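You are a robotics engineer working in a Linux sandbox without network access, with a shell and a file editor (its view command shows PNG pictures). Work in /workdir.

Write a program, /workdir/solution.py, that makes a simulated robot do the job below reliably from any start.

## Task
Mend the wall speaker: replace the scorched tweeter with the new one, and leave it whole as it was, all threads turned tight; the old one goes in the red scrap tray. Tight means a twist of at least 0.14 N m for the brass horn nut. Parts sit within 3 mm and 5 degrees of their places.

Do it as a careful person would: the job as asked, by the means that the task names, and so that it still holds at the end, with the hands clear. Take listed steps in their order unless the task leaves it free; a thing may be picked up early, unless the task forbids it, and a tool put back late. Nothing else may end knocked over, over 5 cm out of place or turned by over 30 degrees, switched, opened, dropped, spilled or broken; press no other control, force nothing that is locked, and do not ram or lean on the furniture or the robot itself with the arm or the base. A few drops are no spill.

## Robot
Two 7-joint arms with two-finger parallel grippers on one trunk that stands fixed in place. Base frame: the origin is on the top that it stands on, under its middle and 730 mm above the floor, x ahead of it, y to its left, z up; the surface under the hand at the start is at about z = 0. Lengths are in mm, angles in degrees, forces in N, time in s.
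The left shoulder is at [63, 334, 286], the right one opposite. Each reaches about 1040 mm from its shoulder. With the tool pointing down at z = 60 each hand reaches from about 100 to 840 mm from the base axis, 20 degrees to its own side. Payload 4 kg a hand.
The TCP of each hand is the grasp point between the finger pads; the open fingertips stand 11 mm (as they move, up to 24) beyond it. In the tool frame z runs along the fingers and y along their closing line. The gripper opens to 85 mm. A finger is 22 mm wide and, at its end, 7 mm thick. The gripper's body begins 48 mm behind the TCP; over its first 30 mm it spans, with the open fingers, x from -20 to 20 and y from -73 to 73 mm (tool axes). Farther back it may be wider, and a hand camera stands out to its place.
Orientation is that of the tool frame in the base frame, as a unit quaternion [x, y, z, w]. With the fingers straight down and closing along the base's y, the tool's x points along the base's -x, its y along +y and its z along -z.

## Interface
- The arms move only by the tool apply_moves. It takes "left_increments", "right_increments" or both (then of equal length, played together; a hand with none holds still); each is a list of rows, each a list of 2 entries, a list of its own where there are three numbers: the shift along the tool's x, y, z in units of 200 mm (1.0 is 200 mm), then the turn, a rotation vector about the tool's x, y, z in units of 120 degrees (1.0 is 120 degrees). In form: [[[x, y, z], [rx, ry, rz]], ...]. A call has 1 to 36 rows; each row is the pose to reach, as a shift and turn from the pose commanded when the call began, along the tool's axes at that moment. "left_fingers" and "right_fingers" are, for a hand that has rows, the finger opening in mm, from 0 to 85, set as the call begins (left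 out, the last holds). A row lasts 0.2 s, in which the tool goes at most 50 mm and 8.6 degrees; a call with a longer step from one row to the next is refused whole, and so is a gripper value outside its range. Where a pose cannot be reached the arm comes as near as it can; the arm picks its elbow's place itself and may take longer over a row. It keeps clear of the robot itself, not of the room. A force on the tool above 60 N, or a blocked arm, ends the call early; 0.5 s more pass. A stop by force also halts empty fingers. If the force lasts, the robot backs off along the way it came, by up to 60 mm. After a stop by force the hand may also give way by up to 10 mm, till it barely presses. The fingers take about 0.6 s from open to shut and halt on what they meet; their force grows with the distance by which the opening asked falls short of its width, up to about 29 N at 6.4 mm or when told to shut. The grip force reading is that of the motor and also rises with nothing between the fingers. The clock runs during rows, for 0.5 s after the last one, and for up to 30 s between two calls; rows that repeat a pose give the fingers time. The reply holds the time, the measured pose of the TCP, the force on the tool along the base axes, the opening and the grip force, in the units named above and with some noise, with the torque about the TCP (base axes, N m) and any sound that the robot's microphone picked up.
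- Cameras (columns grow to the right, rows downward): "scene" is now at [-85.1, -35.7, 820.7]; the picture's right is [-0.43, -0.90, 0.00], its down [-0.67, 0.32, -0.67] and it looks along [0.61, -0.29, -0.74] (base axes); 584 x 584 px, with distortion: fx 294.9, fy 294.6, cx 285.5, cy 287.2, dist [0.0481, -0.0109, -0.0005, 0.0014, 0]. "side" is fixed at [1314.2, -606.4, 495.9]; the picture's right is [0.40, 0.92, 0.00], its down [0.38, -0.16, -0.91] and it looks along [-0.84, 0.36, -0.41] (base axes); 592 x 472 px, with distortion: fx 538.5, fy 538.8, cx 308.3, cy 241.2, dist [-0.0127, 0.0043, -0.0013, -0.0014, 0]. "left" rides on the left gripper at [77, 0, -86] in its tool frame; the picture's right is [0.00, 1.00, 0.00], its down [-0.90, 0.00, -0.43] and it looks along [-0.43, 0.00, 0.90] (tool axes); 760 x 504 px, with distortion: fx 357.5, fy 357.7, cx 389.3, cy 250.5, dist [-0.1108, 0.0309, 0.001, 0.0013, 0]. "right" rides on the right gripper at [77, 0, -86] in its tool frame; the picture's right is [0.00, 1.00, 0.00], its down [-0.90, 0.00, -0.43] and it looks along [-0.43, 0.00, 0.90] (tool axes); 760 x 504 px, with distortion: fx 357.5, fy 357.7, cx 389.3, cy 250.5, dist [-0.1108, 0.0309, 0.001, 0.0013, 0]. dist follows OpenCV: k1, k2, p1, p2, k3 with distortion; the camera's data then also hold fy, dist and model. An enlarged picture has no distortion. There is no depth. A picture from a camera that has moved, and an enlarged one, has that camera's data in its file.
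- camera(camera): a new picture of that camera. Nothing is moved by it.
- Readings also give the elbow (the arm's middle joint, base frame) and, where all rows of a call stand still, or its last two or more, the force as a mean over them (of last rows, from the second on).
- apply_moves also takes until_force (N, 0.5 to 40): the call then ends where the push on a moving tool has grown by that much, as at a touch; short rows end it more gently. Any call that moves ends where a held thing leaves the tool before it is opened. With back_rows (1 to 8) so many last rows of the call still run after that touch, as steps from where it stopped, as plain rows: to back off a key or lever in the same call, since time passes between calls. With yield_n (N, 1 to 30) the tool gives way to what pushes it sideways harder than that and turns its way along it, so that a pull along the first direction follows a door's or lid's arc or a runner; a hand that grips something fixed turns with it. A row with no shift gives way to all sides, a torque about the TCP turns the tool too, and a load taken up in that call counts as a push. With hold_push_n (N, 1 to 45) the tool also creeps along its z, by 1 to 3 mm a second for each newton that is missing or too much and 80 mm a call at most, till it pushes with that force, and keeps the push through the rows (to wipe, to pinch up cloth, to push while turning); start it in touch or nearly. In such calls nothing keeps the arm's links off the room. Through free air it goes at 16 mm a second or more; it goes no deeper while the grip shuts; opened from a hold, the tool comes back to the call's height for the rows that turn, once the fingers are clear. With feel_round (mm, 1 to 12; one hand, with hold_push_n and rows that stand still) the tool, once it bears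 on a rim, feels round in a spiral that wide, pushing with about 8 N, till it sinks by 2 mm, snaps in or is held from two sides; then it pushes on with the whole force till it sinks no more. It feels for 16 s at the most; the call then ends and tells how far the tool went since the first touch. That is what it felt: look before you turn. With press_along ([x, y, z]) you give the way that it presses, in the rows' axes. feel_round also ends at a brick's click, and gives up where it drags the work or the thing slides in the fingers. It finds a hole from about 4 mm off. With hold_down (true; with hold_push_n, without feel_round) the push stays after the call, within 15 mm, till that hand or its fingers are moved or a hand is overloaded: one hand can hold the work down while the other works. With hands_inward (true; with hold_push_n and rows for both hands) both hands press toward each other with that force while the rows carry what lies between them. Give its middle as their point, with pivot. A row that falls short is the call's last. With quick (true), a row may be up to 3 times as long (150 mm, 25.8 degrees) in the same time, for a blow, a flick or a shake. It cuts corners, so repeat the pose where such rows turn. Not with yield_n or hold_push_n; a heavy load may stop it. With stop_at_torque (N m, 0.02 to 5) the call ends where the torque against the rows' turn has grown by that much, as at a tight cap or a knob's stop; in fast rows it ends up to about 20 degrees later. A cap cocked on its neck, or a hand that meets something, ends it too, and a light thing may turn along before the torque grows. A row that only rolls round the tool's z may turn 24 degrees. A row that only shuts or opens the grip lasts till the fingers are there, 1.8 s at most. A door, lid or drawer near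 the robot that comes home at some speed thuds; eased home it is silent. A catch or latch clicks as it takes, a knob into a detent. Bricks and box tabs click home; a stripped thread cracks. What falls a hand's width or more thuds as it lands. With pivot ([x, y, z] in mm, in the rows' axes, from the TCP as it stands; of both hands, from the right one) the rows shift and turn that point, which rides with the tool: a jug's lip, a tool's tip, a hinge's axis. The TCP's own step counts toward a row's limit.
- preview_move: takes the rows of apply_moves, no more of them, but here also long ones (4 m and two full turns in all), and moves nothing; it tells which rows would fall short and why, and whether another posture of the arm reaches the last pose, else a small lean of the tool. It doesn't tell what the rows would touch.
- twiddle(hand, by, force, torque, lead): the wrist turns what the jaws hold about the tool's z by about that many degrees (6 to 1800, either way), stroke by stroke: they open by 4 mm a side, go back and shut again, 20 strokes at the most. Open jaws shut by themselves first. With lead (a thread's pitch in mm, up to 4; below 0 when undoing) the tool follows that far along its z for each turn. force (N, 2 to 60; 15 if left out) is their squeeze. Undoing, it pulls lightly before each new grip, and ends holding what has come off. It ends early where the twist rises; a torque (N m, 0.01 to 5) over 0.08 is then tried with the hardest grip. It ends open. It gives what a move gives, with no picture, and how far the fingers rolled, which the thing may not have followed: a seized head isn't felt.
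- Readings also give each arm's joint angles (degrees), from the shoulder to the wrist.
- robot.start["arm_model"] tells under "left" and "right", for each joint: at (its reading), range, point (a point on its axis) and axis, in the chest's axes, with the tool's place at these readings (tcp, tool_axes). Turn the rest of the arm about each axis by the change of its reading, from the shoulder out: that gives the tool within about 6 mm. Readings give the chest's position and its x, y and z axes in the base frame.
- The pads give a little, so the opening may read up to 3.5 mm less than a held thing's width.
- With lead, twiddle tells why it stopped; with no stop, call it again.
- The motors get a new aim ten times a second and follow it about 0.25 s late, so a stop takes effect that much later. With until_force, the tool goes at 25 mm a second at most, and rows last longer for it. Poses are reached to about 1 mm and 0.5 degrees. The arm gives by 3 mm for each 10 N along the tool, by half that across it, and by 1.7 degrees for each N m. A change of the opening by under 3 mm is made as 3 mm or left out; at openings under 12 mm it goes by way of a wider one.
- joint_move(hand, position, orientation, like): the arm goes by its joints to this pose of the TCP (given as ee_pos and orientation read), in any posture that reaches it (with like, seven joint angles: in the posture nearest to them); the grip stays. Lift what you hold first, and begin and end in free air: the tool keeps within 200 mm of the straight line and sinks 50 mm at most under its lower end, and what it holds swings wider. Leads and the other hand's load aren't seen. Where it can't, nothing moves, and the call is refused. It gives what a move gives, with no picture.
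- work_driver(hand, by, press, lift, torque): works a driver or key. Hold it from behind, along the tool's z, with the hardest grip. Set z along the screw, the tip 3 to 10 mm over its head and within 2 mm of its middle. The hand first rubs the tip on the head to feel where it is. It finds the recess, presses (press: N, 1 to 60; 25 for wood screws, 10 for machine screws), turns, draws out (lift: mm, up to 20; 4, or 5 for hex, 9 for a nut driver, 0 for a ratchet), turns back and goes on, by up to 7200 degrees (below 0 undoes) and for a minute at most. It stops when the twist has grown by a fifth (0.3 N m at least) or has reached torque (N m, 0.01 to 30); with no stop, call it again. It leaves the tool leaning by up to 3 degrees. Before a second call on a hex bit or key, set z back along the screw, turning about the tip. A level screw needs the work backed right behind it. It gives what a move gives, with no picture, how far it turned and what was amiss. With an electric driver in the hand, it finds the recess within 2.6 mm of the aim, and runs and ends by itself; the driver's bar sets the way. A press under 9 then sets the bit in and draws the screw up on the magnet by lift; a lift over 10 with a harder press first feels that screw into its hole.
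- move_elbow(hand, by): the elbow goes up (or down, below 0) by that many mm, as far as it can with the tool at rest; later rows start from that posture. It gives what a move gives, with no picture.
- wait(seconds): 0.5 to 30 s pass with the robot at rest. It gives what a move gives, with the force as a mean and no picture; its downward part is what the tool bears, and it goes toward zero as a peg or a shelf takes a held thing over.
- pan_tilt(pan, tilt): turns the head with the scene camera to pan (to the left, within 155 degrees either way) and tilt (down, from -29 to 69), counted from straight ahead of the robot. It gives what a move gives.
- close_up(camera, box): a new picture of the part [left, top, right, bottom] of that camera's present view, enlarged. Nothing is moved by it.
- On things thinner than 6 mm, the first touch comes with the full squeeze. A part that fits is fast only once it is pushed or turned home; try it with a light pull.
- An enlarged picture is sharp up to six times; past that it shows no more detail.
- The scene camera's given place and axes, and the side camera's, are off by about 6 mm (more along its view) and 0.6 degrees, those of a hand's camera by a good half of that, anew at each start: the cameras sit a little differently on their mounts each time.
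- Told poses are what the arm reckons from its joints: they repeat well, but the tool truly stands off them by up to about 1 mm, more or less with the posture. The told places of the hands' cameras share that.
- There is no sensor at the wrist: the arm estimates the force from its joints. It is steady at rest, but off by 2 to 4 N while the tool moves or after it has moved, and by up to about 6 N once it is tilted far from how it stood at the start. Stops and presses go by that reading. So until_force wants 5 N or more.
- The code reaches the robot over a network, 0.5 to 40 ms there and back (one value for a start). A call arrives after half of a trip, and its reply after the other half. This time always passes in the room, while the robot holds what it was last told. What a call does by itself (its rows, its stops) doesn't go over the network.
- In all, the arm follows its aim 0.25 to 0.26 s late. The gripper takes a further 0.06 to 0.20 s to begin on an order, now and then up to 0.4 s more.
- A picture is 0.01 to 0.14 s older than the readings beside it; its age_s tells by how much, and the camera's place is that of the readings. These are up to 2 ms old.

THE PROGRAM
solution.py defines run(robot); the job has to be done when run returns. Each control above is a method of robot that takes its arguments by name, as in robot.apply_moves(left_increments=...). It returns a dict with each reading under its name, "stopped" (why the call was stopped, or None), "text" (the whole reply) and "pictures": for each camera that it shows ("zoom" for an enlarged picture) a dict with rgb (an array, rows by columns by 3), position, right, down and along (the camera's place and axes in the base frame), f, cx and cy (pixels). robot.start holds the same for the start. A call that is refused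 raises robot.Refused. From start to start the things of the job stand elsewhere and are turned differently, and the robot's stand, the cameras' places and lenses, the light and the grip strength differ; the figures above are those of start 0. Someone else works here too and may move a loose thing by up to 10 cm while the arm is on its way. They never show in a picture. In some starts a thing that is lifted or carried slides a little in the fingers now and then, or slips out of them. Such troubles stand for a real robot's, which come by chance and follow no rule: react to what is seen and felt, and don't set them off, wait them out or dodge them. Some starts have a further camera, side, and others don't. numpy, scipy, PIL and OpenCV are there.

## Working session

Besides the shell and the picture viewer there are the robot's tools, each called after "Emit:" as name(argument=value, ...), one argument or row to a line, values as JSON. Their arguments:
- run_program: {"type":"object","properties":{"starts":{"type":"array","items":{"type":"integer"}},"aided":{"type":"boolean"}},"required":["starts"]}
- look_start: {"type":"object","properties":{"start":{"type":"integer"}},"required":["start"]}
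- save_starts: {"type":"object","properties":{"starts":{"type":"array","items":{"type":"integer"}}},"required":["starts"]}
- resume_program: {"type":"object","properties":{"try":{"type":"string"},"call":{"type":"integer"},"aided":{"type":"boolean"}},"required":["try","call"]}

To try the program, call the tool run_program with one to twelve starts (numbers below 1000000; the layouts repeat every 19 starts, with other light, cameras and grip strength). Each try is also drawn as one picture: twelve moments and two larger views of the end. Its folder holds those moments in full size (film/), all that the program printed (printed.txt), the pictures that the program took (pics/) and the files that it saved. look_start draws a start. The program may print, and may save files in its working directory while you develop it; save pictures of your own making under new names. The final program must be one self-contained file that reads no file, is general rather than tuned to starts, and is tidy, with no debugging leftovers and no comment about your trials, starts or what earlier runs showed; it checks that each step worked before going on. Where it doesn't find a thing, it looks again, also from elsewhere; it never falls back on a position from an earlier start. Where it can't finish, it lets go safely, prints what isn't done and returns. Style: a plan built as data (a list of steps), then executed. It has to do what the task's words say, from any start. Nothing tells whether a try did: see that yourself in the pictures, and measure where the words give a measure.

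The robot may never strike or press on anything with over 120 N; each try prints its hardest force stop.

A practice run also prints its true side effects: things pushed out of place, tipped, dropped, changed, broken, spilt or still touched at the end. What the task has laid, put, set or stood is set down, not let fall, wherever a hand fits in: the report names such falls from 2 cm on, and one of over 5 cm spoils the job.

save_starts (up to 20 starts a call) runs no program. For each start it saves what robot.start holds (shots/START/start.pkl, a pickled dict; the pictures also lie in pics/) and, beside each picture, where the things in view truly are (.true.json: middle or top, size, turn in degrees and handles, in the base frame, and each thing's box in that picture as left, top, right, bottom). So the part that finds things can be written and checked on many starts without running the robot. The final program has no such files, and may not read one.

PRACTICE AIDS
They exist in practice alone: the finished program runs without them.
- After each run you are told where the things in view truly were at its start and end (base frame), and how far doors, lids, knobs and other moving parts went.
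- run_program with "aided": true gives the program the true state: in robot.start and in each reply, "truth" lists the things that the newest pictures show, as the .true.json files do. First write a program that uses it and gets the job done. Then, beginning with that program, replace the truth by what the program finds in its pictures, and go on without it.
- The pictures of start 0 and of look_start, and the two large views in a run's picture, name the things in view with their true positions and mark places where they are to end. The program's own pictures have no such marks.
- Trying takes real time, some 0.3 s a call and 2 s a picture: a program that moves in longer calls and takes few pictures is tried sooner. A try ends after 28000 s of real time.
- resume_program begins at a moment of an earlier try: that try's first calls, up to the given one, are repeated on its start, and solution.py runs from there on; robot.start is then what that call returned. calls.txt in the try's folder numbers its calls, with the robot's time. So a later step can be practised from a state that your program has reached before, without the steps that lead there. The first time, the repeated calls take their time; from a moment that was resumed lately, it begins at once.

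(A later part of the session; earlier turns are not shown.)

```bash
cd /workdir; cat src/a_model.py src/c_arm.py
```

```text
"""Replace the scorched tweeter of a wall speaker.

Every thing of the job is modelled as a few coloured blocks and drums. The models serve to find
the things in the pictures of the hand camera, to measure how a part sits in the fingers and to
keep the hand clear of its surroundings. Lengths are in mm, angles in degrees; a pose is a
4 x 4 matrix in the base frame.
"""
import math
from collections import namedtuple
from contextlib import suppress
from functools import lru_cache
from itertools import chain, product

import cv2
import numpy as np
from scipy import ndimage
from scipy.optimize import least_squares
from scipy.spatial.transform import Rotation


class Trouble(Exception):
    """A step went wrong, and may be tried again."""


# ---------------------------------------------------------------------------------------- poses

inv = np.linalg.inv
norm = np.linalg.norm
UP = np.array([0, 0, 1.0])


def pose(at=(0, 0, 0), turn=(0, 0, 0)):
    """The pose with this position and this rotation vector."""
    result = np.eye(4)
    result[:3, :3] = Rotation.from_rotvec(np.array(turn, float), degrees=True).as_matrix()
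    result[:3, 3] = at
    return result


def frame(at, axes):
    result = pose(at)
    result[:3, :3] = Rotation.from_matrix(axes).as_matrix()
    return result


def shift(x=0.0, y=0.0, z=0.0):
    return pose((x, y, z))


def spin(x=0.0, y=0.0, z=0.0):
    return pose(turn=(x, y, z))


def carried(by, points):
    return np.asarray(points, float) @ by[:3, :3].T + by[:3, 3]


def turn_of(matrix):
    return Rotation.from_matrix(matrix[:3, :3]).as_rotvec(degrees=True)


def heading(vector):
    return math.degrees(math.atan2(vector[1], vector[0]))


def wrapped(angle, period=360):
    return (angle + period / 2) % period - period / 2


def angle_between(a, b):
    return math.degrees(math.acos(np.clip(a @ b, -1, 1)))


def between(start, goal, share):
    """The pose that lies this share of the way from start to goal."""
    step = inv(start) @ goal
    return start @ pose(share * step[:3, 3], share * turn_of(step))


def aimed(point, yaw, tilt=0, back=0):
    """The tool pointing down at a point from `back` away, with its x along the heading `yaw`
    and its fingers tilted that way by `tilt`."""
    return shift(*point) @ spin(z=yaw) @ spin(x=180) @ spin(y=tilt) @ shift(z=-back)


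def unit(vectors):
    return vectors / np.maximum(norm(vectors, axis=-1, keepdims=True), 1e-9)


# --------------------------------------------------------------------------------------- shapes

MAT_LEVEL = 10.0
GREEN, WHITE, SILVER, GREY = (82, 104, 95), (200, 200, 200), (230, 235, 245), (100, 102, 108)
DARK, RED, BROWN, WOOD = (46, 46, 50), (170, 48, 46), (100, 58, 30), (195, 162, 120)
BRASS, YELLOW, CREAM = (180, 140, 42), (188, 162, 74), (215, 215, 205)
PALETTE = (GREEN, WHITE, SILVER, GREY, DARK, RED, BROWN, WOOD, BRASS, YELLOW, CREAM)
VAGUE = (np.nan,) * 3
NO_EDGES, TOP_EDGES, ALL_EDGES = range(3)
WALL_LINES = 36

Solid = namedtuple("Solid", "colour middle half round bore edges")


def block(colour, x, y, z, edges=ALL_EDGES):
    """A box; a single number for x or y means that far to either side."""
    spans = np.array([(-s, s) if np.isscalar(s) else sorted(s) for s in (x, y, z)], float)
    return Solid(colour, spans.mean(1), np.ptp(spans, axis=1) / 2, False, 0, edges)


def drum(colour, radius, z, at=(0, 0), bore=0, edges=ALL_EDGES):
    half = np.array([radius, radius, (z[1] - z[0]) / 2])
    return Solid(colour, np.array([*at, np.mean(z)]), half, True, bore, edges)


def outline(solid, spacing):
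    """Points along the edges of a solid, each followed by the direction of its edge and by the
    normal of the curved wall, for those that are an edge only when seen at a graze."""
    def along(axis):
        count = math.ceil(2 * solid.half[axis] / spacing)
        return (2 * np.arange(count) + 1) / count - 1

    def around(count):
        return [(math.cos(t), math.sin(t)) for t in np.linspace(0, 2 * np.pi, count, False)]

    rows = []
    levels = (1, -1) if solid.edges != TOP_EDGES else (1,)
    if solid.round:
        for radius in filter(None, (solid.half[0], solid.bore)):
            rows += [(radius * c, radius * s, k * solid.half[2], -s, c, 0, 0, 0, 0)
                     for c, s in around(max(14, int(6.3 * radius / spacing))) for k in levels]
        if solid.edges == ALL_EDGES:
            rows += [(*solid.half * (c, s, t), 0, 0, 1, c, s, 0)
                     for c, s in around(WALL_LINES) for t in along(2)]
    else:
        for axis in (0, 1, 2)[:1 + len(levels)]:
            for t, signs in product(along(axis), product((1.0, -1.0), repeat=2)):
                point = np.insert(signs, axis, t)
                if axis == 2 or point[2] in levels:
                    rows.append((*point * solid.half, *np.eye(3)[axis], 0, 0, 0))
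    return np.array(rows) + np.pad(solid.middle, (0, 6))


def sharp(edges):
    return edges[~edges[:, 6:].any(1), :3]


# A place to hold a part by: its frame, the width between the pads, how far the TCP stays back
# from it, how far below it the fingertips may go, and the headings and tilts of the tool.
Pinch = namedtuple("Pinch", "frame width back limit yaws tilts", defaults=[range(-180, 180, 5)])


def fingertip(opening):
    """How far the fingertips stand beyond the TCP."""
    return 24 - 13 * (opening / 85) ** 2


def rim_pinch(z, thickness, radius):
    """Across the faces of a disc, with the fingertips in as far as this radius."""
    return Pinch(shift(z=z) @ spin(x=90), thickness, radius + fingertip(thickness), 0, (0, 180), (-5, 0, 5))


class Shape:
    """Solids about an origin under their middle. `face` is the height of what shows from above,
    `period` the turn after which the shape looks the same (0 if it is round), `width` its size
    between the fingers and `grip` the height of the TCP in the usual pinch; `pinches` are further
    ones. The true edges may be off those of the model by `rough`, and `telltale` points on them
    are enough to know it by. `rests` are the poses in which it can lie: upright, on either side
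    and upside down."""

    def __init__(self, solids, face=0, period=0, width=0, grip=0, pinches=(), spacing=3, rough=0.0):
        self.solids, self.face, self.period = solids, face, period
        self.width, self.grip, self.rough = width, grip, rough
        self.pinches = [Pinch(shift(z=face - 6), width, grip - face + 6, face - 7.5, (-90,)), *pinches]
        self.points = np.vstack([sharp(outline(s._replace(edges=ALL_EDGES), 8)) for s in solids])
        traced = [outline(s, spacing) for s in solids if s.edges != NO_EDGES]
        self.edges = np.vstack(traced) if traced else None
        self.telltale = min(45, 0.1 * sum(len(sharp(edges)) for edges in traced))
        self.radius = norm(self.points[:, :2], axis=1).max()
        self.middle = (self.points.min(0) + self.points.max(0)) / 2
        self.half = self.points.max(0) - self.middle
        bulk = max(solid.half.prod() for solid in solids)
        self.colours = {solid.colour for solid in solids if solid.half.prod() > bulk / 4} - {VAGUE}
        self.rests = [self.grounded(spin(y=roll) if period else spin(x=roll)) for roll in (0, 90, -90, 180)]

    def grounded(self, place):
        """A pose shifted so that the shape touches the ground, with its middle over the origin."""
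        return shift(*-carried(place, self.middle)[:2], -carried(place, self.points)[:, 2].min()) @ place

    def column(self, rest):
        """Points that fill the space through which the shape is lowered into this rest."""
        plan = carried(rest, self.points)[:, :2]
        radius = norm(plan, axis=1).max()
        spans = [np.linspace(-side, side, 2 + int(side / 7)) for side in abs(plan).max(0)]
        points = np.stack(np.meshgrid(*spans, np.arange(0, 91, 15)), axis=-1).reshape(-1, 3)
        points[:, :2] *= radius / np.maximum(norm(points[:, :2], axis=1), radius)[:, None]
        return points


def tweeter(flange, dome):
    return Shape([drum(GREY, 19.5, (0, 16)), drum(flange, 25.8, (16, 28)),
                  drum(DARK, 14.7, (28, 33)), drum(dome, 12, (33, 34.5), edges=TOP_EDGES),
                  drum(dome, 6, (34.5, 38), edges=NO_EDGES)],
                 face=28, width=52, grip=38, spacing=2, pinches=[rim_pinch(22, 12, 20.3)])


SIDES = (-1, 1)
WOOFER = (-120, 0)
SPEAKER = Shape(
    [block(VAGUE, (-193, 57), 85, (0, 48), NO_EDGES), block(WHITE, (-193, 57), 85, (48, 60), TOP_EDGES),
     drum(DARK, 61.15, (60, 62.3), WOOFER, 56, TOP_EDGES), drum(DARK, 57, (59, 60), WOOFER, 0, NO_EDGES),
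     drum(YELLOW, 45, (59, 59.5), WOOFER, 0, TOP_EDGES), drum(DARK, 14, (59, 60), WOOFER, 0, NO_EDGES)]
    + [drum(DARK, 3.7, (59, 60), (18 * i, 70.3 * j), 0, TOP_EDGES) for i in SIDES for j in SIDES]
    + [drum(VAGUE, 3, (60, 101), (0, 48 * j), 0, NO_EDGES) for j in SIDES],
    face=60, period=360, spacing=6)
TRAY_FLOOR = 4
TRAY = Shape(
    [block(RED, 57, 47, (3, TRAY_FLOOR), NO_EDGES)]
    + [block(RED, (56 * i, 59.5 * i), 43, (3, 31), TOP_EDGES) for i in SIDES]
    + [block(RED, 53, (46 * j, 49.5 * j), (3, 31), TOP_EDGES) for j in SIDES],
    face=25, period=180, spacing=5, rough=1)
GUARD = Shape(
    [block(DARK, 26.5, 75.7, (66.8, 72.8)), block(GREY, 21.4, 68, (72.7, 74.3), NO_EDGES),
     block(GREY, 16, 68, (72.7, 74.3), TOP_EDGES)]
    + [block(DARK, 24, (65.5 * j, 74.5 * j), (9, 66.8)) for j in SIDES]
    + [drum(DARK, 3, (0, 9), (18 * i, 70.3 * j), 0, NO_EDGES) for i in SIDES for j in SIDES],
    face=73, period=180, width=54, grip=75, rough=0.25,
    pinches=[Pinch(shift(0, 70, 25), 9, 17, 23, (0, 180))])
PLATE = Shape(
    [block(DARK, 27, 58.8, (23, 28)), drum(DARK, 25.6, (28, 39)), drum(VAGUE, 14, (22.9, 39), edges=NO_EDGES)]
    + [block(DARK, 27, (37 * j, 58.8 * j), (0, 23), NO_EDGES) for j in SIDES]
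    + [block(DARK, (26 * i, 27 * i), (37 * j, 58.8 * j), (0, 23)) for i in SIDES for j in SIDES],
    face=28, period=180, width=54, grip=38, spacing=2, rough=0.1,
    pinches=[Pinch(shift(z=34), 51, 15.5, 4.5, (0, 45, -45, -90)), Pinch(shift(0, 48, 8), 22, 16, 7, (0, 180))])
NUT = Shape(
    [drum(BRASS, 6.85, (0, 11.5)), drum(BRASS, 10.7, (11.5, 23)), drum(DARK, 3.2, (0, 23.4))],
    face=23, width=21.5, grip=36, spacing=1.2, rough=0.2,
    pinches=[Pinch(shift(z=11.5) @ spin(x=90), 23, 16, 9, (0, 180))])
RING = Shape([drum(RED, 25.8, (0, 11), bore=16)], face=11, width=52, grip=21, spacing=2,
             pinches=[rim_pinch(5.5, 11, 14)])

# `seat` is where a part's origin lies in the speaker's frame once it is fitted, `entry` how far
# above that it first meets its hole or stud.
Part = namedtuple("Part", "shape seat entry")
PARTS = {
    "guard": Part(GUARD, (0, 0, 51), 9),
    "first nut": Part(NUT, (0, -48, 88), 13),
    "second nut": Part(NUT, (0, 48, 88), 13),
    "horn plate": Part(PLATE, (0, 0, 60), 41),
    "spacer ring": Part(RING, (0, 0, 72), 10),
    "old tweeter": Part(tweeter(BROWN, DARK), (0, 0, 44), 16),
    "new tweeter": Part(tweeter(SILVER, CREAM), (0, 0, 44), 16),
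}


def lowest_tip(tool, opening):
    """The height of the lowest corner of the fingertips."""
    return carried(tool, (0, 0, fingertip(opening)))[2] - abs(tool[2, :2]) @ (11, opening / 2 + 7)


def raised(tool, opening, level):
    """The tool's pose, raised till the fingertips clear this level."""
    return shift(z=max(0, level - lowest_tip(tool, opening))) @ tool


def holding(pinch, yaw, tilt):
    """The tool's pose in the frame of the part that it pinches; tilted, it goes a little deeper."""
    back = min(pinch.back, max(pinch.back - abs(tilt) // 7, fingertip(pinch.width) - 7))
    return pinch.frame @ raised(aimed((0, 0, 0), yaw, tilt, back), pinch.width, -pinch.limit)


def handy(tool):
    """Whether the hand can work on the bench like this: fingers down, camera off the ground."""
    return -0.63 < tool[2, 0] and abs(tool[2, 1]) < 0.55 and tool[2, 2] < -0.49


@lru_cache(maxsize=None)
def hand_shape(opening):
    """The gripper, its camera and the wrist in the tool frame."""
    gap, tip = opening / 2, fingertip(opening)
    boxes = [(38, 45, (-330, -88)), (20, 45, (-90, -60)), ((-56, -30), 20, (-130, -78)),
             ((38, 102), 20, (-130, -72)), ((35, 82), 50, (-170, -130))]
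    for j in SIDES:
        boxes += [(11, (j * gap, j * (gap + 7)), (tip - 40, tip)),
                  (11, (j * gap, j * (gap + 14)), (tip - 40, tip - 10)),
                  (15, (j * gap, j * (gap + 30)), (-48, tip - 36)),
                  (20, (j * (gap + 8), j * (62 + gap / 4)), (-78, -40))]
    return Shape([block(VAGUE, *box, NO_EDGES) for box in boxes])


class Body:
    """A shape at a pose. Where that is not known, `last` tells where it was."""

    def __init__(self, shape, place=None):
        self.shape, self.pose, self.last = shape, place, None

    def lose(self):
        if self.pose is not None:
            self.last, self.pose = self.middle, None

    @property
    def upright(self):
        return angle_between(self.pose[:3, 2], UP) < 5

    @property
    def points(self):
        return carried(self.pose, self.shape.points)

    @property
    def middle(self):
        return carried(self.pose, self.shape.middle)

    def is_at(self, place, distance, angle):
        """Whether the body lies within this distance and this angle of a pose."""
        error = inv(place) @ self.pose
        return (norm(carried(error, self.shape.middle) - self.shape.middle) < distance
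                and angle_between(error[:3, 2], UP) < angle
                and (not self.shape.period or abs(wrapped(heading(error[:3, 0]), self.shape.period)) < angle))

    def distance(self, points):
        """From each point to the surface, or roughly so if that is far; below zero inside."""
        local = carried(inv(self.pose), points)
        nearest = norm(np.maximum(abs(local - self.shape.middle) - self.shape.half, 0), axis=1)
        close = nearest < 30
        if close.any():
            nearest[close] = np.min([gap_to(solid, local[close]) for solid in self.shape.solids], axis=0)
        return nearest


def gap_to(solid, points):
    beyond = abs(points - solid.middle) - solid.half
    if solid.round:
        beyond = np.column_stack([norm((points - solid.middle)[:, :2], axis=1) - solid.half[0], beyond[:, 2]])
    return norm(np.maximum(beyond, 0), axis=1) + np.minimum(beyond.max(1), 0)


def through_circle(start, rays, radius):
    """Where rays enter and leave an upright cylinder about the origin."""
    a = (rays[:, :2] ** 2).sum(1)
    b = rays[:, :2] @ start[:2]
    square = b * b - a * (start[:2] @ start[:2] - radius ** 2)
    root = np.sqrt(np.maximum(square, 0))
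    return np.where(square > 0, (-b - root) / a, np.inf), (-b + root) / a


def cast(eye, targets, bodies):
    """How far the rays from the eye through the targets go, the colour that they meet and how
    well it is lit. Of two solids with much the same surface the later one shows."""
    depth, light = np.full(len(targets), np.inf), np.ones(len(targets))
    colour = np.tile(np.array(GREEN, float), (len(targets), 1))
    for body in bodies:
        rays = unit(targets - eye) @ body.pose[:3, :3] + 1e-9
        for solid in body.shape.solids:
            start = carried(inv(body.pose), eye) - solid.middle
            near = (-np.sign(rays) * solid.half - start) / rays
            far = (np.sign(rays) * solid.half - start) / rays
            enter, leave = near.max(1), far.min(1)
            normal = -np.sign(rays) * (near == enter[:, None])
            if solid.round:
                wall, out = through_circle(start, rays, solid.half[0])
                enter, leave = np.maximum(wall, near[:, 2]), np.minimum(out, far[:, 2])
                outward = np.ones(len(rays))
                if solid.bore:
                    into, across = through_circle(start, rays, solid.bore)
                    hollow = (into <= enter) & (enter <= across)
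                    enter, outward = np.where(hollow, across, enter), np.where(hollow, -1, 1)
                radial = unit((start + np.minimum(enter, 1e6)[:, None] * rays) * (1, 1, 0))
                normal = np.where((enter > near[:, 2])[:, None], radial * outward[:, None],
                                  -np.sign(rays) * (0, 0, 1))
            hit = (0 < enter) & (enter < leave) & (enter < depth + 0.9)
            depth[hit], colour[hit] = enter[hit], solid.colour
            light[hit] = 0.6 + 0.4 * np.maximum(normal[hit] @ body.pose[2, :3], 0)
    return depth, colour, light


# ------------------------------------------------------------------------------------------ arm

class Arm:
    """One arm: its moves, its readings and its camera."""

    def __init__(self, robot, hand):
        self.robot, self.hand, self.reply = robot, hand, robot.start
        model = robot.start["arm_model"][hand]
        joints = np.array([*model["point"], model["tcp"]])
        self.shoulder = np.array(robot.start["chest position"]) + (*joints[0, :2], joints[1, 2])
        self.links = norm(np.diff(joints[1::2], axis=0), axis=1)
        self.reach = self.links[:2].sum() - 22
        self.senses = np.resize([np.sign(model["axis"][0][2]), 1], 7)
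        self.bias = np.zeros(3)
        self.aim = self.pose
        self.load = 0
        self.mount, self.balance = NOMINAL_MOUNT, None
        self.whole_view = None

    def read(self, what):
        return self.reply[f"{self.hand}_{what}"]

    @property
    def pose(self):
        axes = Rotation.from_quat(self.read("orientation")).as_matrix()
        return frame(np.array(self.read("ee_pos")) + self.bias, axes)

    @property
    def opening(self):
        return round(self.read("opening"))

    def bearing(self, point):
        return heading(point - self.shoulder)

    def wrist(self, tool):
        return carried(tool, (0, 0, -self.links[2])) - self.shoulder

    def reaches(self, tool):
        return 300 < norm(self.wrist(tool)) < self.reach and (abs(self.posture(tool)[4:]) < (120, 110, 165)).all()

    def lifted(self, tool, level):
        """A pose raised to this level at least, and drawn in if that takes it out of reach."""
        high = shift(z=max(0, level - tool[2, 3])) @ tool
        wrist = self.wrist(high)
        return shift(*min(0, self.reach - norm(wrist)) * unit(wrist * (1, 1, 0))) @ high

    def sway(self, tool):
        """How far the tool leans to the side of the arm."""
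        return 90 - angle_between(tool[:3, 2], np.cross(UP, unit(self.wrist(tool) * (1, 1, 0))))

    def posture(self, tool):
        """Joint angles for this pose with the elbow straight up."""
        upper, lower, _ = self.links
        wrist = self.wrist(tool)
        span = min(norm(wrist), upper + lower - 1)
        lift = math.acos((upper ** 2 + span ** 2 - lower ** 2) / (2 * upper * span))
        shoulder = 90 - math.degrees(math.asin(wrist[2] / norm(wrist)) + lift)
        elbow = math.degrees(math.acos((span ** 2 - upper ** 2 - lower ** 2) / (2 * upper * lower)))
        hand = (spin(z=heading(wrist)) @ spin(y=shoulder + elbow)).T @ tool
        return self.senses * (heading(wrist), shoulder, 0, elbow,
                              -heading(hand[:3, 2]), angle_between(hand[:3, 2], UP), heading(hand[2]))

    def call(self, control, goal=None, **arguments):
        """Run a control of the robot, keep track of the commanded pose, and notice a lost load."""
        self.reply = getattr(self.robot, control)(**arguments)
        short = goal is None or self.reply["stopped"] or norm((goal - self.pose)[:3, 3]) > 4
        self.aim = self.pose if short else goal
        if self.load and (self.read("opening") < self.load - 6 or "left the tool" in (self.reply["stopped"] or "")):
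            raise Trouble("the part has slipped from the fingers")
        return self.reply["stopped"]

    def move(self, goal, stride=30, rest=0, opening=None, **options):
        """Go straight to a pose, `stride` in a row. Returns why it stopped short, if it did."""
        start, step = self.aim, inv(self.aim) @ goal
        count = max(1, math.ceil(norm(step[:3, 3]) / stride), math.ceil(norm(turn_of(step)) / 7))
        if opening is not None:
            options[f"{self.hand}_fingers"] = float(min(opening, 85))
        return self.follow([between(start, goal, min(k / count, 1))
                            for k in range(1, count + rest + 1)], **options)

    def follow(self, path, **options):
        for first in range(0, len(path), 36):
            leg = path[first:first + 36]
            steps = [inv(self.aim) @ row for row in leg]
            options[f"{self.hand}_increments"] = [
                [(row[:3, 3] / 200).tolist(), (turn_of(row) / 120).tolist()] for row in steps]
            if self.call("apply_moves", leg[-1], **options):
                return self.reply["stopped"]
        return None

    def go(self, goal, **options):
        """A move through free air, which has to arrive."""
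        stopped = self.move(goal, **options)
        if stopped or norm(self.pose[:3, 3] - goal[:3, 3]) > 6:
            self.aim = self.pose
            raise Trouble(f"the hand did not arrive: {stopped or 'out of reach'}")

    def swing(self, goal):
        """Go to a pose by the joints, into the posture with the elbow up; if there is no direct
        way, then by an upright pose half way."""
        def by_joints(tool):
            self.call("joint_move", tool, hand=self.hand, position=(tool[:3, 3] - self.bias).tolist(),
                      orientation=Rotation.from_matrix(tool[:3, :3]).as_quat().tolist(),
                      like=self.posture(tool).tolist())

        try:
            by_joints(goal)
        except self.robot.Refused:
            middle = between(self.aim, goal, 0.5)[:3, 3]
            by_joints(self.lifted(aimed(middle, self.bearing(middle)), 0))
            by_joints(goal)

    def centre(self, goal):
        """Go to a pose, and take out what is left of the sideways error."""
        self.go(goal, stride=10, rest=2)
        for _ in range(3):
            error = (goal - self.pose)[:2, 3]
            if norm(error) < 0.7:
                break
            self.go(shift(*(error - 0.3 * unit(error))) @ self.aim, rest=2)
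        self.aim[:2, 3] = goal[:2, 3]

    def feel_to(self, goal, force=5):
        """Go slowly until the hand touches. Tells whether it did; a stop counts as a touch only
        if the hand gets no farther when it tries again."""
        reached = None
        while self.move(goal, stride=2.5, until_force=force):
            left = norm(goal[:3, 3] - self.pose[:3, 3])
            if reached is not None and left > reached - 1.2:
                return True
            reached = left
        return False

    def press(self, depth):
        """Aim this far below what the hand rests on, and come back: some 1.5 N for each mm."""
        self.follow([shift(z=-depth * share) @ self.aim for share in (0.3, 0.6, 0.8, 1, 1, 1, 0.5, 0, 0)])
        return self.reply["text"]

    def fingers(self, opening):
        self.load = 0
        self.move(self.aim, opening=opening, rest=1)

    def twiddle(self, by, lead, **options):
        return self.call("twiddle", hand=self.hand, by=by, lead=lead, force=20, **options)

    def look(self, at=None):
        """A picture of the hand camera, enlarged about some points if they are small in it."""
        picture = None
        if at is not None:
            pixels = self.whole_view.pixels(carried(self.whole_view.tool @ inv(self.pose), at))
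            size = np.array(self.whole_view.rgb.shape[1::-1])
            share = max(0.3, ((np.ptp(pixels, axis=0) + 70) / size).max())
            if share < 0.7:
                corner = np.clip(pixels.min(0) + np.ptp(pixels, axis=0) / 2 - share * size / 2,
                                 0, size - share * size)
                box = [int(side) for side in (*corner, *(corner + share * size))]
                picture = self.robot.close_up(camera=self.hand, box=box)["pictures"]["zoom"]
        whole = picture is None
        if whole:
            picture = self.robot.camera(camera=self.hand)["pictures"][self.hand]
        shot = Shot(picture, self.mount, self.balance, self.opening)
        if whole:
            self.whole_view = shot
        self.bias += 0.3 * (shot.tool - self.pose)[:3, 3]
        return shot
```

```bash
cd /workdir; cat src/b_vision.py
```

```text
# --------------------------------------------------------------------------------------- vision

NOMINAL_MOUNT = shift(77, 0, -86.2) @ spin(y=-25.5) @ spin(z=90)
# Brightness, green against purple and red against blue; shadows change the first most.
OPPONENT = np.array([[0.12, 0.12, 0.12], [-0.5, 1, -0.5], [0.6, 0, -0.6]], np.float32)

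# How freely a fit may shift and turn a body along and about its axes x, y and z.
ON_MAT = (30, 30, 0, 0, 0, 15)
IN_FINGERS = (10, 1, 10, 0, 12, 1.5)
ANY_WAY = (10, 10, 10, 10, 10, 10)
FIXED = (0,) * 6

Match = namedtuple("Match", "keep target normal found telling")
Fit = namedtuple("Fit", "pose support seen mount")


class Shot:
    """A picture of the hand camera, with the tool's pose and the camera's place on the tool.
    Without a colour balance, the palest part of the picture is taken to be white."""

    def __init__(self, picture, mount, balance, opening):
        self.balance = balance_for(palest(picture["rgb"])) if balance is None else balance
        self.rgb = (picture["rgb"] * self.balance).astype(np.float32)
        self.focal = np.array([picture["f"], picture.get("fy", picture["f"])])
        self.centre = np.array([picture["cx"], picture["cy"]]) - 0.5
        self.lens = np.array(picture.get("dist", np.zeros(5)), float)
        self.zoom = max(1.0, self.focal[0] / 500)
        self.tones = cv2.GaussianBlur(self.rgb, (0, 0), 0.8 * self.zoom) @ OPPONENT.T
        axes = np.column_stack([picture[k] for k in ("right", "down", "along")])
        self.tool = frame(picture["position"], axes) @ inv(NOMINAL_MOUNT)
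        self.mount = mount
        self.hand = Body(hand_shape(opening), self.tool)

    @property
    def eye(self):
        return (self.tool @ self.mount)[:3, 3]

    def pixels(self, points, mount=None):
        local = carried(inv(self.tool @ (self.mount if mount is None else mount)), points)
        x, y = np.clip(local[:, :2] / np.maximum(local[:, 2:], 1e-3), -2, 2).T
        k1, k2, p1, p2, _ = self.lens
        rr = x * x + y * y
        radial = 1 + k1 * rr + k2 * rr * rr
        bent = np.column_stack([x * radial + 2 * p1 * x * y + p2 * (rr + 2 * x * x),
                                y * radial + 2 * p2 * x * y + p1 * (rr + 2 * y * y)])
        return bent * self.focal + self.centre

    def shows(self, pixels):
        return ((pixels > 5) & (pixels < np.array(self.rgb.shape[1::-1]) - 6)).all(1)

    def likeness(self, colours, grid):
        """For each colour, how well it fits what is seen at a grid of points: 1 where no colour
        of the palette fits better."""
        where = self.pixels(grid.reshape(-1, 3)).reshape(*grid.shape[:2], 2).astype(np.float32)
        seen = hue(cv2.remap(cv2.GaussianBlur(self.rgb, (0, 0), 1), where, None, cv2.INTER_LINEAR))
        shown = self.shows(where.reshape(-1, 2)).reshape(grid.shape[:2])
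        misfit = {colour: ((seen - hue(colour)) ** 2).sum(2) for colour in PALETTE}
        least = np.min(list(misfit.values()), axis=0)
        return [shown * np.exp((least - misfit[colour]) / 0.025) for colour in colours]


def palest(rgb):
    """The palest pixels of a picture that are not overexposed."""
    pixels = rgb[rgb.max(2) < 250]
    return pixels[pixels.min(1) >= np.percentile(pixels.min(1), 88)]


def balance_for(whites):
    white = np.median(whites, axis=0) + 1
    return np.clip(white.mean() / white, 0.8, 1.25)


def hue(rgb):
    """A colour in terms that change little with the light."""
    red, green, blue = np.moveaxis(np.log(np.asarray(rgb, np.float32) + 12), -1, 0)
    return np.stack([red - green, 0.6 * (blue - green), 0.18 * green], axis=-1)


def level_grid(middle, reach, cell, z):
    steps = np.arange(-round(reach / cell), round(reach / cell) + 1) * cell
    x, y = np.meshgrid(middle[0] + steps, middle[1] + steps)
    return np.dstack([x, y, np.full_like(x, z, dtype=float)])


def find_edges(shot, body, others, reach):
    """Look across each edge of the body that should show, up to `reach` pixels to either side,
    for the change of colour that belongs there. Either face of a crease may be the brighter."""
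    edges = body.shape.edges
    sight = unit(edges[:, :3] - carried(inv(body.pose), shot.eye))
    keep = abs((sight * edges[:, 6:]).sum(1)) <= math.sin(np.pi / WALL_LINES) * norm(sight[:, :2], axis=1)
    points, along = carried(body.pose, edges[keep, :3]), edges[keep, 3:6] @ body.pose[:3, :3].T
    distance = norm(points - shot.eye, axis=1)
    aside = unit(np.cross(along, points - shot.eye))
    aside *= (1.3 * shot.zoom * distance / shot.focal[0])[:, None]
    depth, colour, light = (np.split(result, 3) for result in cast(
        shot.eye, np.vstack([points, points + aside, points - aside]), [*others, body, shot.hand]))
    change = colour[1] * light[1][:, None] - colour[2] * light[2][:, None]
    change = np.nan_to_num(change) @ OPPONENT.T
    crease = (colour[1] == colour[2]).all(1)
    pixels = shot.pixels(points)
    shown = (depth[0] > distance - 1.5) & shot.shows(pixels)
    shown &= norm(change, axis=1) > np.where(crease, 4, 12)
    keep[np.flatnonzero(keep)] = shown
    points, pixels, change, crease = points[shown], pixels[shown], change[shown], crease[shown]
    if not shown.any():
        return Match(keep, pixels, pixels, crease, crease)
    normal = unit(shot.pixels(points + 0.1 * along[shown]) - pixels) @ ((0, 1), (-1, 0))
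    normal *= np.sign(((shot.pixels(points + aside[shown]) - pixels) * normal).sum(1))[:, None]

    steps = np.arange(-2 * reach - 4, 2 * reach + 5) * shot.zoom / 2
    lines = (pixels[:, None] + normal[:, None] * steps[:, None]).astype(np.float32)
    profile = cv2.remap(shot.tones, lines, None, cv2.INTER_CUBIC, borderMode=cv2.BORDER_REPLICATE)
    slope, steps = profile[:, 4:] - profile[:, :-4], steps[3:-3]
    strength = np.einsum("nkc,nc->nk", slope, unit(change))
    strength[crease] = abs(strength[crease])
    likeness = np.clip(strength / (norm(slope, axis=2) + 1e-6), 0, 1)
    before, middle, after = strength[:, :-2], strength[:, 1:-1], strength[:, 2:]
    merit = np.where((middle >= before) & (middle > after), np.sqrt(np.maximum(middle, 0)), 0)
    merit *= likeness[:, 1:-1] ** 2 * np.exp(-0.5 * (steps / (reach * shot.zoom)) ** 2)
    best = np.arange(len(pixels)), merit.argmax(1)
    a, b, c = before[best], middle[best], after[best]
    offset = steps[best[1]] + shot.zoom / 4 * (a - c) / np.minimum(a - 2 * b + c, -1e-6)
    found = (merit[best] > 0) & (b > np.maximum(2.5, 0.06 * norm(change, axis=1)))
    return Match(keep, pixels + normal * offset[:, None], normal, found, ~crease)


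def fit(shots, body, others, freedom, reaches=(12, 8, 5, 3, 2), axes=np.eye(4), mount_freedom=FIXED):
    """Move a body (and, given the freedom, the camera's mount) till its edges lie on those in
    the pictures. `support` is the share of them that do so in the end, `seen` their number."""
    pivot = frame(carried(body.pose, (0, 0, body.shape.face)), axes[:3, :3])
    spindle = np.zeros(3) if body.shape.period else body.pose[:3, 2] @ axes[:3, :3]
    scale = np.array([*freedom, *mount_freedom], float)
    free = scale > 0
    mount = shots[0].mount

    def poses(values):
        change = np.zeros(12)
        change[free] = values * scale[free]
        change[3:6] -= (change[3:6] @ spindle) * spindle
        return (pivot @ pose(change[:3], change[3:6]) @ inv(pivot) @ body.pose,
                mount @ pose(change[6:9], change[9:]))

    def misses(values):
        place, camera = poses(values)
        return np.concatenate([
            ((shot.pixels(carried(place, body.shape.edges[match.keep, :3]), camera) - match.target)
             * match.normal).sum(1)[match.found] / shot.zoom
            for shot, match in zip(shots, matches)])

    values = np.zeros(free.sum())
    for reach in reaches:
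        place, camera = poses(values)
        for shot in shots:
            shot.mount = camera
        matches = [find_edges(shot, Body(body.shape, place), others, reach) for shot in shots]
        values = least_squares(lambda v: np.r_[misses(v), v], values, loss="cauchy",
                               f_scale=max(0.5, reach / 5), max_nfev=12).x
    place, camera = poses(values)
    telling = np.concatenate([match.telling[match.found] for match in matches])
    leeway = 1.3 + body.shape.rough * shots[0].focal[0] / shots[0].zoom / norm(place[:3, 3] - shots[0].eye)
    seen = int((abs(misses(values)[telling]) < leeway).sum())
    return Fit(place, seen / max(1, sum(match.telling.sum() for match in matches)), seen, camera)


def edge_offsets(shot, body, others):
    """How far from where it should each edge of a held body shows, of those edges that a slide
    along the fingers would move in the picture."""
    match = find_edges(shot, body, others, 3)
    points = carried(body.pose, body.shape.edges[match.keep, :3])
    off, slide = (((pixels - shot.pixels(points)) * match.normal).sum(1) / shot.zoom
                  for pixels in (match.target, shot.pixels(points + shot.tool[:3, 2])))
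    offsets = np.full(len(match.keep), np.nan)
    offsets[match.keep] = np.where(match.found & (abs(slide) > 0.7), off * np.sign(slide), np.nan)
    return offsets


def sure(found, shape):
    return found.support > 0.55 and found.seen > shape.telltale


def best_of(fits):
    return max(fits, key=lambda found: found.seen * found.support, default=None)


def candidates(shot, shape, level, others, count=6):
    """The poses, standing at this level, at which the picture looks most like the shape: its
    colours inside its outline, and its rim's colour not outside."""
    cell = float(np.clip(shape.radius / 20, 1.5, 4))
    below = shot.eye[2] - level - shape.face
    grid = level_grid(shot.eye, min(1.6 * below, 600), cell, level + shape.face)
    colours = list({solid.colour for solid in shape.solids} & set(PALETTE))
    coarse = grid[::3, ::3].reshape(-1, 3)
    hidden = cast(shot.eye, coarse, [*others, shot.hand])[0] < norm(coarse - shot.eye, axis=1)
    hidden = hidden.reshape(grid[::3, ::3].shape[:2]).repeat(3, 0).repeat(3, 1)[:len(grid), :len(grid)]
    views = [view * ~hidden for view in shot.likeness(colours, grid)]
    patch = level_grid((0, 0), shape.radius + 4 * cell, cell, shape.face)
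    best, best_yaw = np.zeros(grid.shape[:2]), np.zeros(grid.shape[:2])
    for yaw in range(0, shape.period or 1, 6):
        depth, seen, _ = cast(np.array([0, 0, 1e5]), patch.reshape(-1, 3), [Body(shape, spin(z=yaw))])
        inside = np.isfinite(depth).reshape(patch.shape[:2])
        areas = [(seen == colour).all(1).reshape(inside.shape) for colour in colours]
        rim = inside & ~ndimage.binary_erosion(inside)
        around = ndimage.binary_dilation(inside, iterations=3) & ~inside
        score = sum(cv2.filter2D(view, -1, area / np.sum(areas) - around * area[rim].mean() / around.sum(),
                                 borderType=cv2.BORDER_CONSTANT) for view, area in zip(views, areas))
        best_yaw[score > best] = yaw
        best = np.maximum(best, score)
    peaks = np.argwhere((best > 0.2) & (best == ndimage.maximum_filter(best, 9)))
    peaks = sorted(map(tuple, peaks), key=lambda peak: -best[peak])[:count]
    return [pose((*grid[peak][:2], level), (0, 0, best_yaw[peak])) for peak in peaks]


def oddness(shot, shape, others):
    """A function of points: how much more the picture looks like the shape there than like what
    is known to be there, from -1 to 1; nought where it cannot tell."""
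    step = 2
    columns, rows = (np.arange(0, size, step) for size in shot.rgb.shape[1::-1])
    slopes = (np.dstack(np.meshgrid(columns, rows)) - shot.centre) / shot.focal
    rays = cv2.undistortPoints(slopes.reshape(-1, 1, 2), np.eye(3), shot.lens).reshape(slopes.shape)
    grid = carried(shot.tool @ shot.mount, np.pad(rays, ((0, 0), (0, 0), (0, 1)), constant_values=1))
    depth, known, _ = cast(shot.eye, grid.reshape(-1, 3), [*others, shot.hand])
    depth, known = depth.reshape(grid.shape[:2]), known.reshape(grid.shape)
    likeness = dict(zip(PALETTE, shot.likeness(PALETTE, grid)))
    likeness[GREY] = np.maximum(likeness[GREY], likeness[DARK])
    own = np.max([likeness[colour] for colour in shape.colours], axis=0)
    usual = np.sum([likeness[colour] * (known == colour).all(2) for colour in PALETTE], axis=0)
    usual = np.maximum(usual, likeness[WOOD] * np.isinf(depth))
    chart = own - usual + 0.4 * (1 - own) * (1 - usual)
    chart = np.where(np.isnan(known[..., 0]), 0.3 * (2 * own - 1), chart)
    chart = cv2.GaussianBlur(cv2.dilate(chart.astype(np.float32), np.ones((2, 2))), (0, 0), 0.7)

    def read(points):
        pixels = shot.pixels(points)
        shown = shot.shows(pixels)
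        cell = tuple((pixels[:, ::-1] * shown[:, None] / step + 0.75).astype(int).T)
        return chart[cell] * (shown & (norm(points - shot.eye, axis=1) < depth[cell] + 3))

    return read


def settle(shape, charts, space):
    """The poses at which the shape best fills what is odd in the charts. Each begins at one of
    these points, in one of the shape's rests or turned any way, and takes ever smaller steps."""
    random = np.random.default_rng(0)
    points = random.permutation(shape.points)[:100] - shape.middle

    def score(places, turns):
        corners = (points @ turns.transpose(0, 2, 1) + places[:, None]).reshape(-1, 3)
        marks = np.mean([read(corners) for read in charts], axis=0) - (corners[:, 2] < MAT_LEVEL - 2)
        return marks.reshape(len(places), -1).mean(1)

    resting = [(spin(z=yaw) @ rest)[:3, :3] for rest in shape.rests for yaw in range(0, 360, 30)]
    count, tries = len(resting) + 32, 120
    turns = Rotation.from_quat(random.normal(size=(count * tries, 4))).as_matrix()
    turns[:len(resting) * tries] = np.repeat(resting, tries, 0)
    places = random.choice(space, len(turns))
    places -= 0.7 * np.einsum("nij,nj->ni", turns, random.choice(points, len(turns)))
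    freedom = np.where(np.arange(count)[:, None, None] < len(resting), UP / 2, 1)
    for spread in np.geomspace(0.25, 0.025, 11):
        scores = score(places, turns).reshape(count, -1)
        best = scores.shape[1] * np.arange(count) + scores.argmax(1)
        poses = [frame(places[k], turns[k]) @ shift(*-shape.middle) for k in best]
        moves = random.normal(size=(2, count, 20, 3)) * np.linspace(0, spread, 20)[:, None]
        places = places[best].repeat(20, 0) + moves[0].reshape(-1, 3) * shape.radius
        turns = Rotation.from_rotvec((moves[1] * freedom).reshape(-1, 3)).as_matrix() @ turns[best].repeat(20, 0)
    scores, found = scores.max(1), []
    for k in np.argsort(-scores):
        known = any(Body(shape, poses[k]).is_at(other, 6, 18) for other in found)
        if scores[k] > max(0.15, scores.max() - 0.35) and not known:
            found.append(poses[k])
    return found[:30]


def sightings(shots, shape, others, ground):
    """For one odd thing after another over these points, fits of the shape to it, turned any way."""
    charts = [oddness(shot, shape, others) for shot in shots]
    space = np.vstack([ground + z * UP for z in range(5, 150, 6)])
    space = space[np.min([read(space) for read in charts], axis=0) > 0.45]
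    height = np.min([space[:, 2] - MAT_LEVEL] + [body.distance(space) for body in others], axis=0)
    space = space[height < 2 * shape.half.min()]
    for _ in range(4):
        guesses = settle(shape, charts, space) if len(space) else []
        if not guesses:
            return
        yield [fit(shots, Body(shape, guess), others, ANY_WAY) for guess in guesses]
        space = space[Body(shape, guesses[0]).distance(space) > 12]


def green_area(shots, grid):
    """The points of a grid at which the pictures show large patches of the mat's colour."""
    green = np.any([shot.likeness([GREEN], grid)[0] > 0.9 for shot in shots], axis=0)
    patches, _ = ndimage.label(ndimage.binary_opening(green, iterations=2))
    sizes = np.bincount(patches.ravel())[1:]
    return np.isin(patches, 1 + np.flatnonzero(sizes > max(150, 0.15 * sizes.max(initial=0))))


def find_mat(robot):
    """The middle of the mat as the head sees it, turning if it has to; None if it sees none."""
    grid = level_grid((300, 0), 900, 8, MAT_LEVEL)
    picture = robot.start["pictures"]["scene"]
    for pan in (None, -35, 35, 0):
        if pan is not None:
            robot.pan_tilt(pan=pan, tilt=45)
            picture = robot.camera(camera="scene")["pictures"]["scene"]
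        green = green_area([Shot(picture, NOMINAL_MOUNT, None, 85)], grid)
        if green.any():
            return grid[green].mean(0)
    return None


class Mat:
    """The mat's outline, and what stands on it besides the known bodies."""

    CELL, REACH = 4.0, 640

    def __init__(self, shots, middle, bodies):
        grid = level_grid(middle, self.REACH, self.CELL, MAT_LEVEL)
        self.middle, self.points = middle, grid.reshape(-1, 3)
        green = green_area(shots, grid)
        if not green.any():
            raise Trouble("no mat is in sight")
        corners = cv2.convexHull(np.argwhere(green)[:, ::-1].astype(np.int32))
        whole = cv2.fillConvexPoly(np.zeros(green.shape, np.uint8), corners, 1) > 0
        known = np.min([body.distance(self.points) for body in bodies], axis=0) < 25
        strange = ndimage.binary_opening(whole & ~green & ~known.reshape(green.shape), iterations=6)
        self.to_border, self.to_strange = self.depth_in(whole), self.depth_in(~strange)
        self.clutter = []
        for rim in cv2.findContours(strange.astype(np.uint8), cv2.RETR_EXTERNAL, cv2.CHAIN_APPROX_NONE)[0]:
            at, size, yaw = cv2.minAreaRect(grid[rim[:, 0, 1], rim[:, 0, 0], :2].astype(np.float32))
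            away = heading(at - middle[:2]) - 90
            yaw = away + wrapped(yaw + 90 * (size[1] > size[0]) - away, 180)
            patch = Shape([block(VAGUE, max(size) / 2, min(size) / 2, (-1, 0), NO_EDGES)])
            self.clutter.append(Body(patch, pose((*at, MAT_LEVEL), (0, 0, yaw))))

    def depth_in(self, area):
        return self.CELL * (ndimage.distance_transform_edt(area) - ndimage.distance_transform_edt(~area))

    def read(self, chart, points):
        cells = (points[:, :2] - self.points[0, :2]) / self.CELL
        return ndimage.map_coordinates(chart, cells.T[::-1], order=1, mode="nearest")

    def inside(self, points):
        """How far each point lies inside the mat's border."""
        return self.read(self.to_border, points)

    def open_ground(self, around, reach):
        """Points about a place that lie on or near the mat, neither in nor behind a strange thing."""
        points = level_grid(around, reach, self.CELL, 0).reshape(-1, 3)
        way = [self.read(self.to_strange, self.middle + share * (points - self.middle))
               for share in np.linspace(0.2, 1, 9)]
        return points[(self.inside(points) > -150) & (np.min(way, axis=0) > -15)]

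    def distance(self, points):
        """From each point to the strange things, taken to lean back steeply from a low foot."""
        nearest = np.full(len(points), np.inf)
        for patch in self.clutter:
            local = carried(inv(patch.pose), points)
            beside = (abs(local) - patch.shape.half)[:, :2].max(1)
            above = (local[:, 2] - 35 - 1.5 * np.maximum(local[:, 1] + patch.shape.half[1], 0)) / 1.8
            nearest = np.minimum(nearest, np.maximum(beside, above))
        return np.maximum(nearest, self.read(self.to_strange, points))
```

```bash
cd /workdir; sed -n 285,428p src/d_job.py
```

```text
        ones, and the grasp. Cheap ones let the body be put down upright, or at least on its side
        (scrap any way up), with the tool little tilted and near the heading `liked`."""
        shape, level = body.shape, body.points[:, 2].min() + 1.5
        tolls = (0, 0, 0, 0) if shape is PARTS["old tweeter"].shape else (0, 25, 25, 50)
        start = 0
        if not shape.period:
            axis = body.pose[:3, 2]
            across = np.cross(axis, UP) if abs(axis[2]) < 0.97 else spin(z=liked)[:3, 1]
            start = heading(across @ body.pose[:3, :3])
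        poses = [body.pose @ spin(z=start + turn) for turn in range(0, 360, shape.period or 15)]
        ways = []
        for pinch in shape.pinches:
            for hold in (holding(pinch, yaw, tilt) for tilt in pinch.tilts for yaw in pinch.yaws):
                puts = [toll + 0.12 * angle_between(-(rest @ hold)[:3, 2], UP)
                        for toll, rest in zip(tolls, shape.rests) if handy(rest @ hold)]
                for place, aside in product(poses if puts else (), (0, 6, -6, 9, -9)):
                    if handy(place @ hold):
                        tool = raised(place @ hold @ shift(x=aside), pinch.width, level)
                        cost = (min(puts) + 0.1 * angle_between(-tool[:3, 2], UP) + 10 * abs(tool[2, 1])
                                + 0.03 * abs(wrapped(heading(tool[:3, 0]) - liked))
                                + 6 * (pinch is not shape.pinches[0]) + abs(aside))
                        ways += [(cost + 0.2 * (24 - spare), place,
                                  Grasp(pinch, inv(place) @ tool, round(pinch.width + spare)))
                                 for spare in (24, 12, 7)]
        return sorted(ways, key=lambda way: way[0])

    def best_grasp(self, name):
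        """The grasp with the most room for its cost."""
        body = self.parts[name]
        shape = body.shape
        if name in self.fitted:
            return Grasp(shape.pinches[0], holding(shape.pinches[0], -90, 0), round(shape.width + 15))
        best, most = None, -np.inf
        for cost, place, grasp in self.ways_to_grasp(body, self.yaw):
            if 14 - cost < most:
                break
            tool = place @ grasp.hold
            room = min(14, self.room_for_hand(tool, grasp.opening, body))
            if (room > 0.5 and room - cost > most and fits_round(body.shape, grasp)
                    and self.room_to_close(tool, grasp, body)):
                best, most = (place, grasp), room - cost
        if best is None:
            raise Trouble(f"the hand cannot get at the {name}")
        body.pose = best[0]
        return best[1]

    def approach(self, name):
        """Bring the open fingers round a part, looking on the way. Returns the grasp, or None if
        the part has moved."""
        arm, body = self.arm, self.parts[name]

        def moved():
            return self.see_speaker(arm.look()) if name in self.fitted else self.see_again(body, arm.look())

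        def tool(back):
            return body.pose @ grasp.hold @ shift(z=-back)

        if body.pose is None:
            self.search(name)
        grasp = self.best_grasp(name)
        self.travel(tool(100), grasp.opening)
        if moved() > 12:
            return None
        arm.go(tool(32), rest=2)
        if moved() <= 3:
            arm.centre(tool(30))
            if not arm.feel_to(tool(0), 6) and moved() <= 2:
                return grasp
        arm.go(arm.aim @ shift(z=-40), stride=10)
        return None

    def close_on(self, name, pinch):
        """Shut the fingers on a part that still rests, and measure how it sits in them."""
        arm, body = self.arm, self.parts[name]
        arm.fingers(0)
        if abs(arm.read("opening") - pinch.width + 1) > 4:
            raise Trouble(f"the fingers have missed the {name}")
        arm.load = arm.read("opening")
        grip = inv(arm.pose) @ body.pose
        self.held, self.pinch, self.grip = name, pinch, shift(y=-(grip @ pinch.frame)[1, 3]) @ grip
        self.fitted.discard(name)
        others = self.backdrop(body)
        shot = arm.look(body.points)
        found = fit([shot], body, others, (3, 3, 0, 0, 0, 1), (8, 5, 3, 2, 2))
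        if sure(found, body.shape):
            self.grip = inv(shot.tool) @ found.pose
        seen = self.fit_in_fingers(shot, self.grip)
        agrees = seen is not None and Body(body.shape, seen).is_at(self.grip, 5, 8)
        self.grip_as_seen = seen if agrees else self.grip
        self.offsets = self.offsets_in_fingers(shot)

    def take(self, name):
        if self.held == name:
            return
        arm, body = self.arm, self.parts[name]
        grasp = next(filter(None, (self.approach(name) for _ in range(4))), None)
        if grasp is None:
            raise Trouble(f"the hand does not get round the {name}")
        lift = PARTS[name].entry + 8 if self.over_seat(name, 30) else 12
        threaded = body.shape is NUT and body.upright and self.over_seat(name, 3)
        if threaded:
            self.unscrew(name)
            body.pose = pose(arm.pose[:3, 3] - NUT.grip * UP, (0, 0, heading(arm.pose[:3, 0]) + 90))
        self.close_on(name, grasp.pinch)
        if arm.feel_to(shift(z=lift) @ arm.aim, 25):
            raise Trouble(f"the {name} does not come away")
        if threaded:
            arm.go(aimed(arm.aim[:3, 3], self.yaw))

    def unscrew(self, name):
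        for _ in range(8):
            if "come off" in (self.arm.twiddle(-740, -THREAD_PITCH) or "") or self.pulls_off(name):
                return
        raise Trouble(f"the {name} does not come off")

    def pulls_off(self, name):
        """Undo a nut a little more and pull on it, if it has risen to the end of its thread."""
        arm = self.arm
        start = aimed(arm.pose[:3, 3], self.yaw)
        if start[2, 3] < self.seat(name)[2, 3] + NUT.grip + THREAD_LENGTH / 3:
            return False
        arm.go(start, rest=2)
        arm.fingers(0)
        arm.go(shift(z=0.5) @ start @ spin(z=-50))
        if not arm.feel_to(shift(z=7) @ arm.aim, 8):
            return True
        arm.fingers(NUT.width + 10)
        arm.go(start, rest=2)
        return False

    def free_spot(self, name):
        """A pose on the mat for the held part, as near to upright as the grip allows; if it will
        not stand yet, one from which it is well turned further. Where the hand has no room to
        tilt all the way, the part is set on its edge a little short of its rest."""
        body = self.parts[name]
        for rest, short in product(body.shape.rests, (0, 12)):
            poised = body.shape.grounded(rest @ inv(self.grip) @ spin(y=-short) @ self.grip)
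            tool = poised @ inv(self.grip)
            if not handy(tool) or lowest_tip(tool, self.pinch.width) < -4 or short and tool[2, 0] < 0.4:
                continue
            sequels = [next((place @ grasp.hold, grasp.opening)
                            for _, place, grasp in self.ways_to_grasp(Body(body.shape, rest), yaw)
                            if fits_round(body.shape, grasp))
                       for yaw in heading(tool[:3, 0]) + np.array([45, 225])]
```

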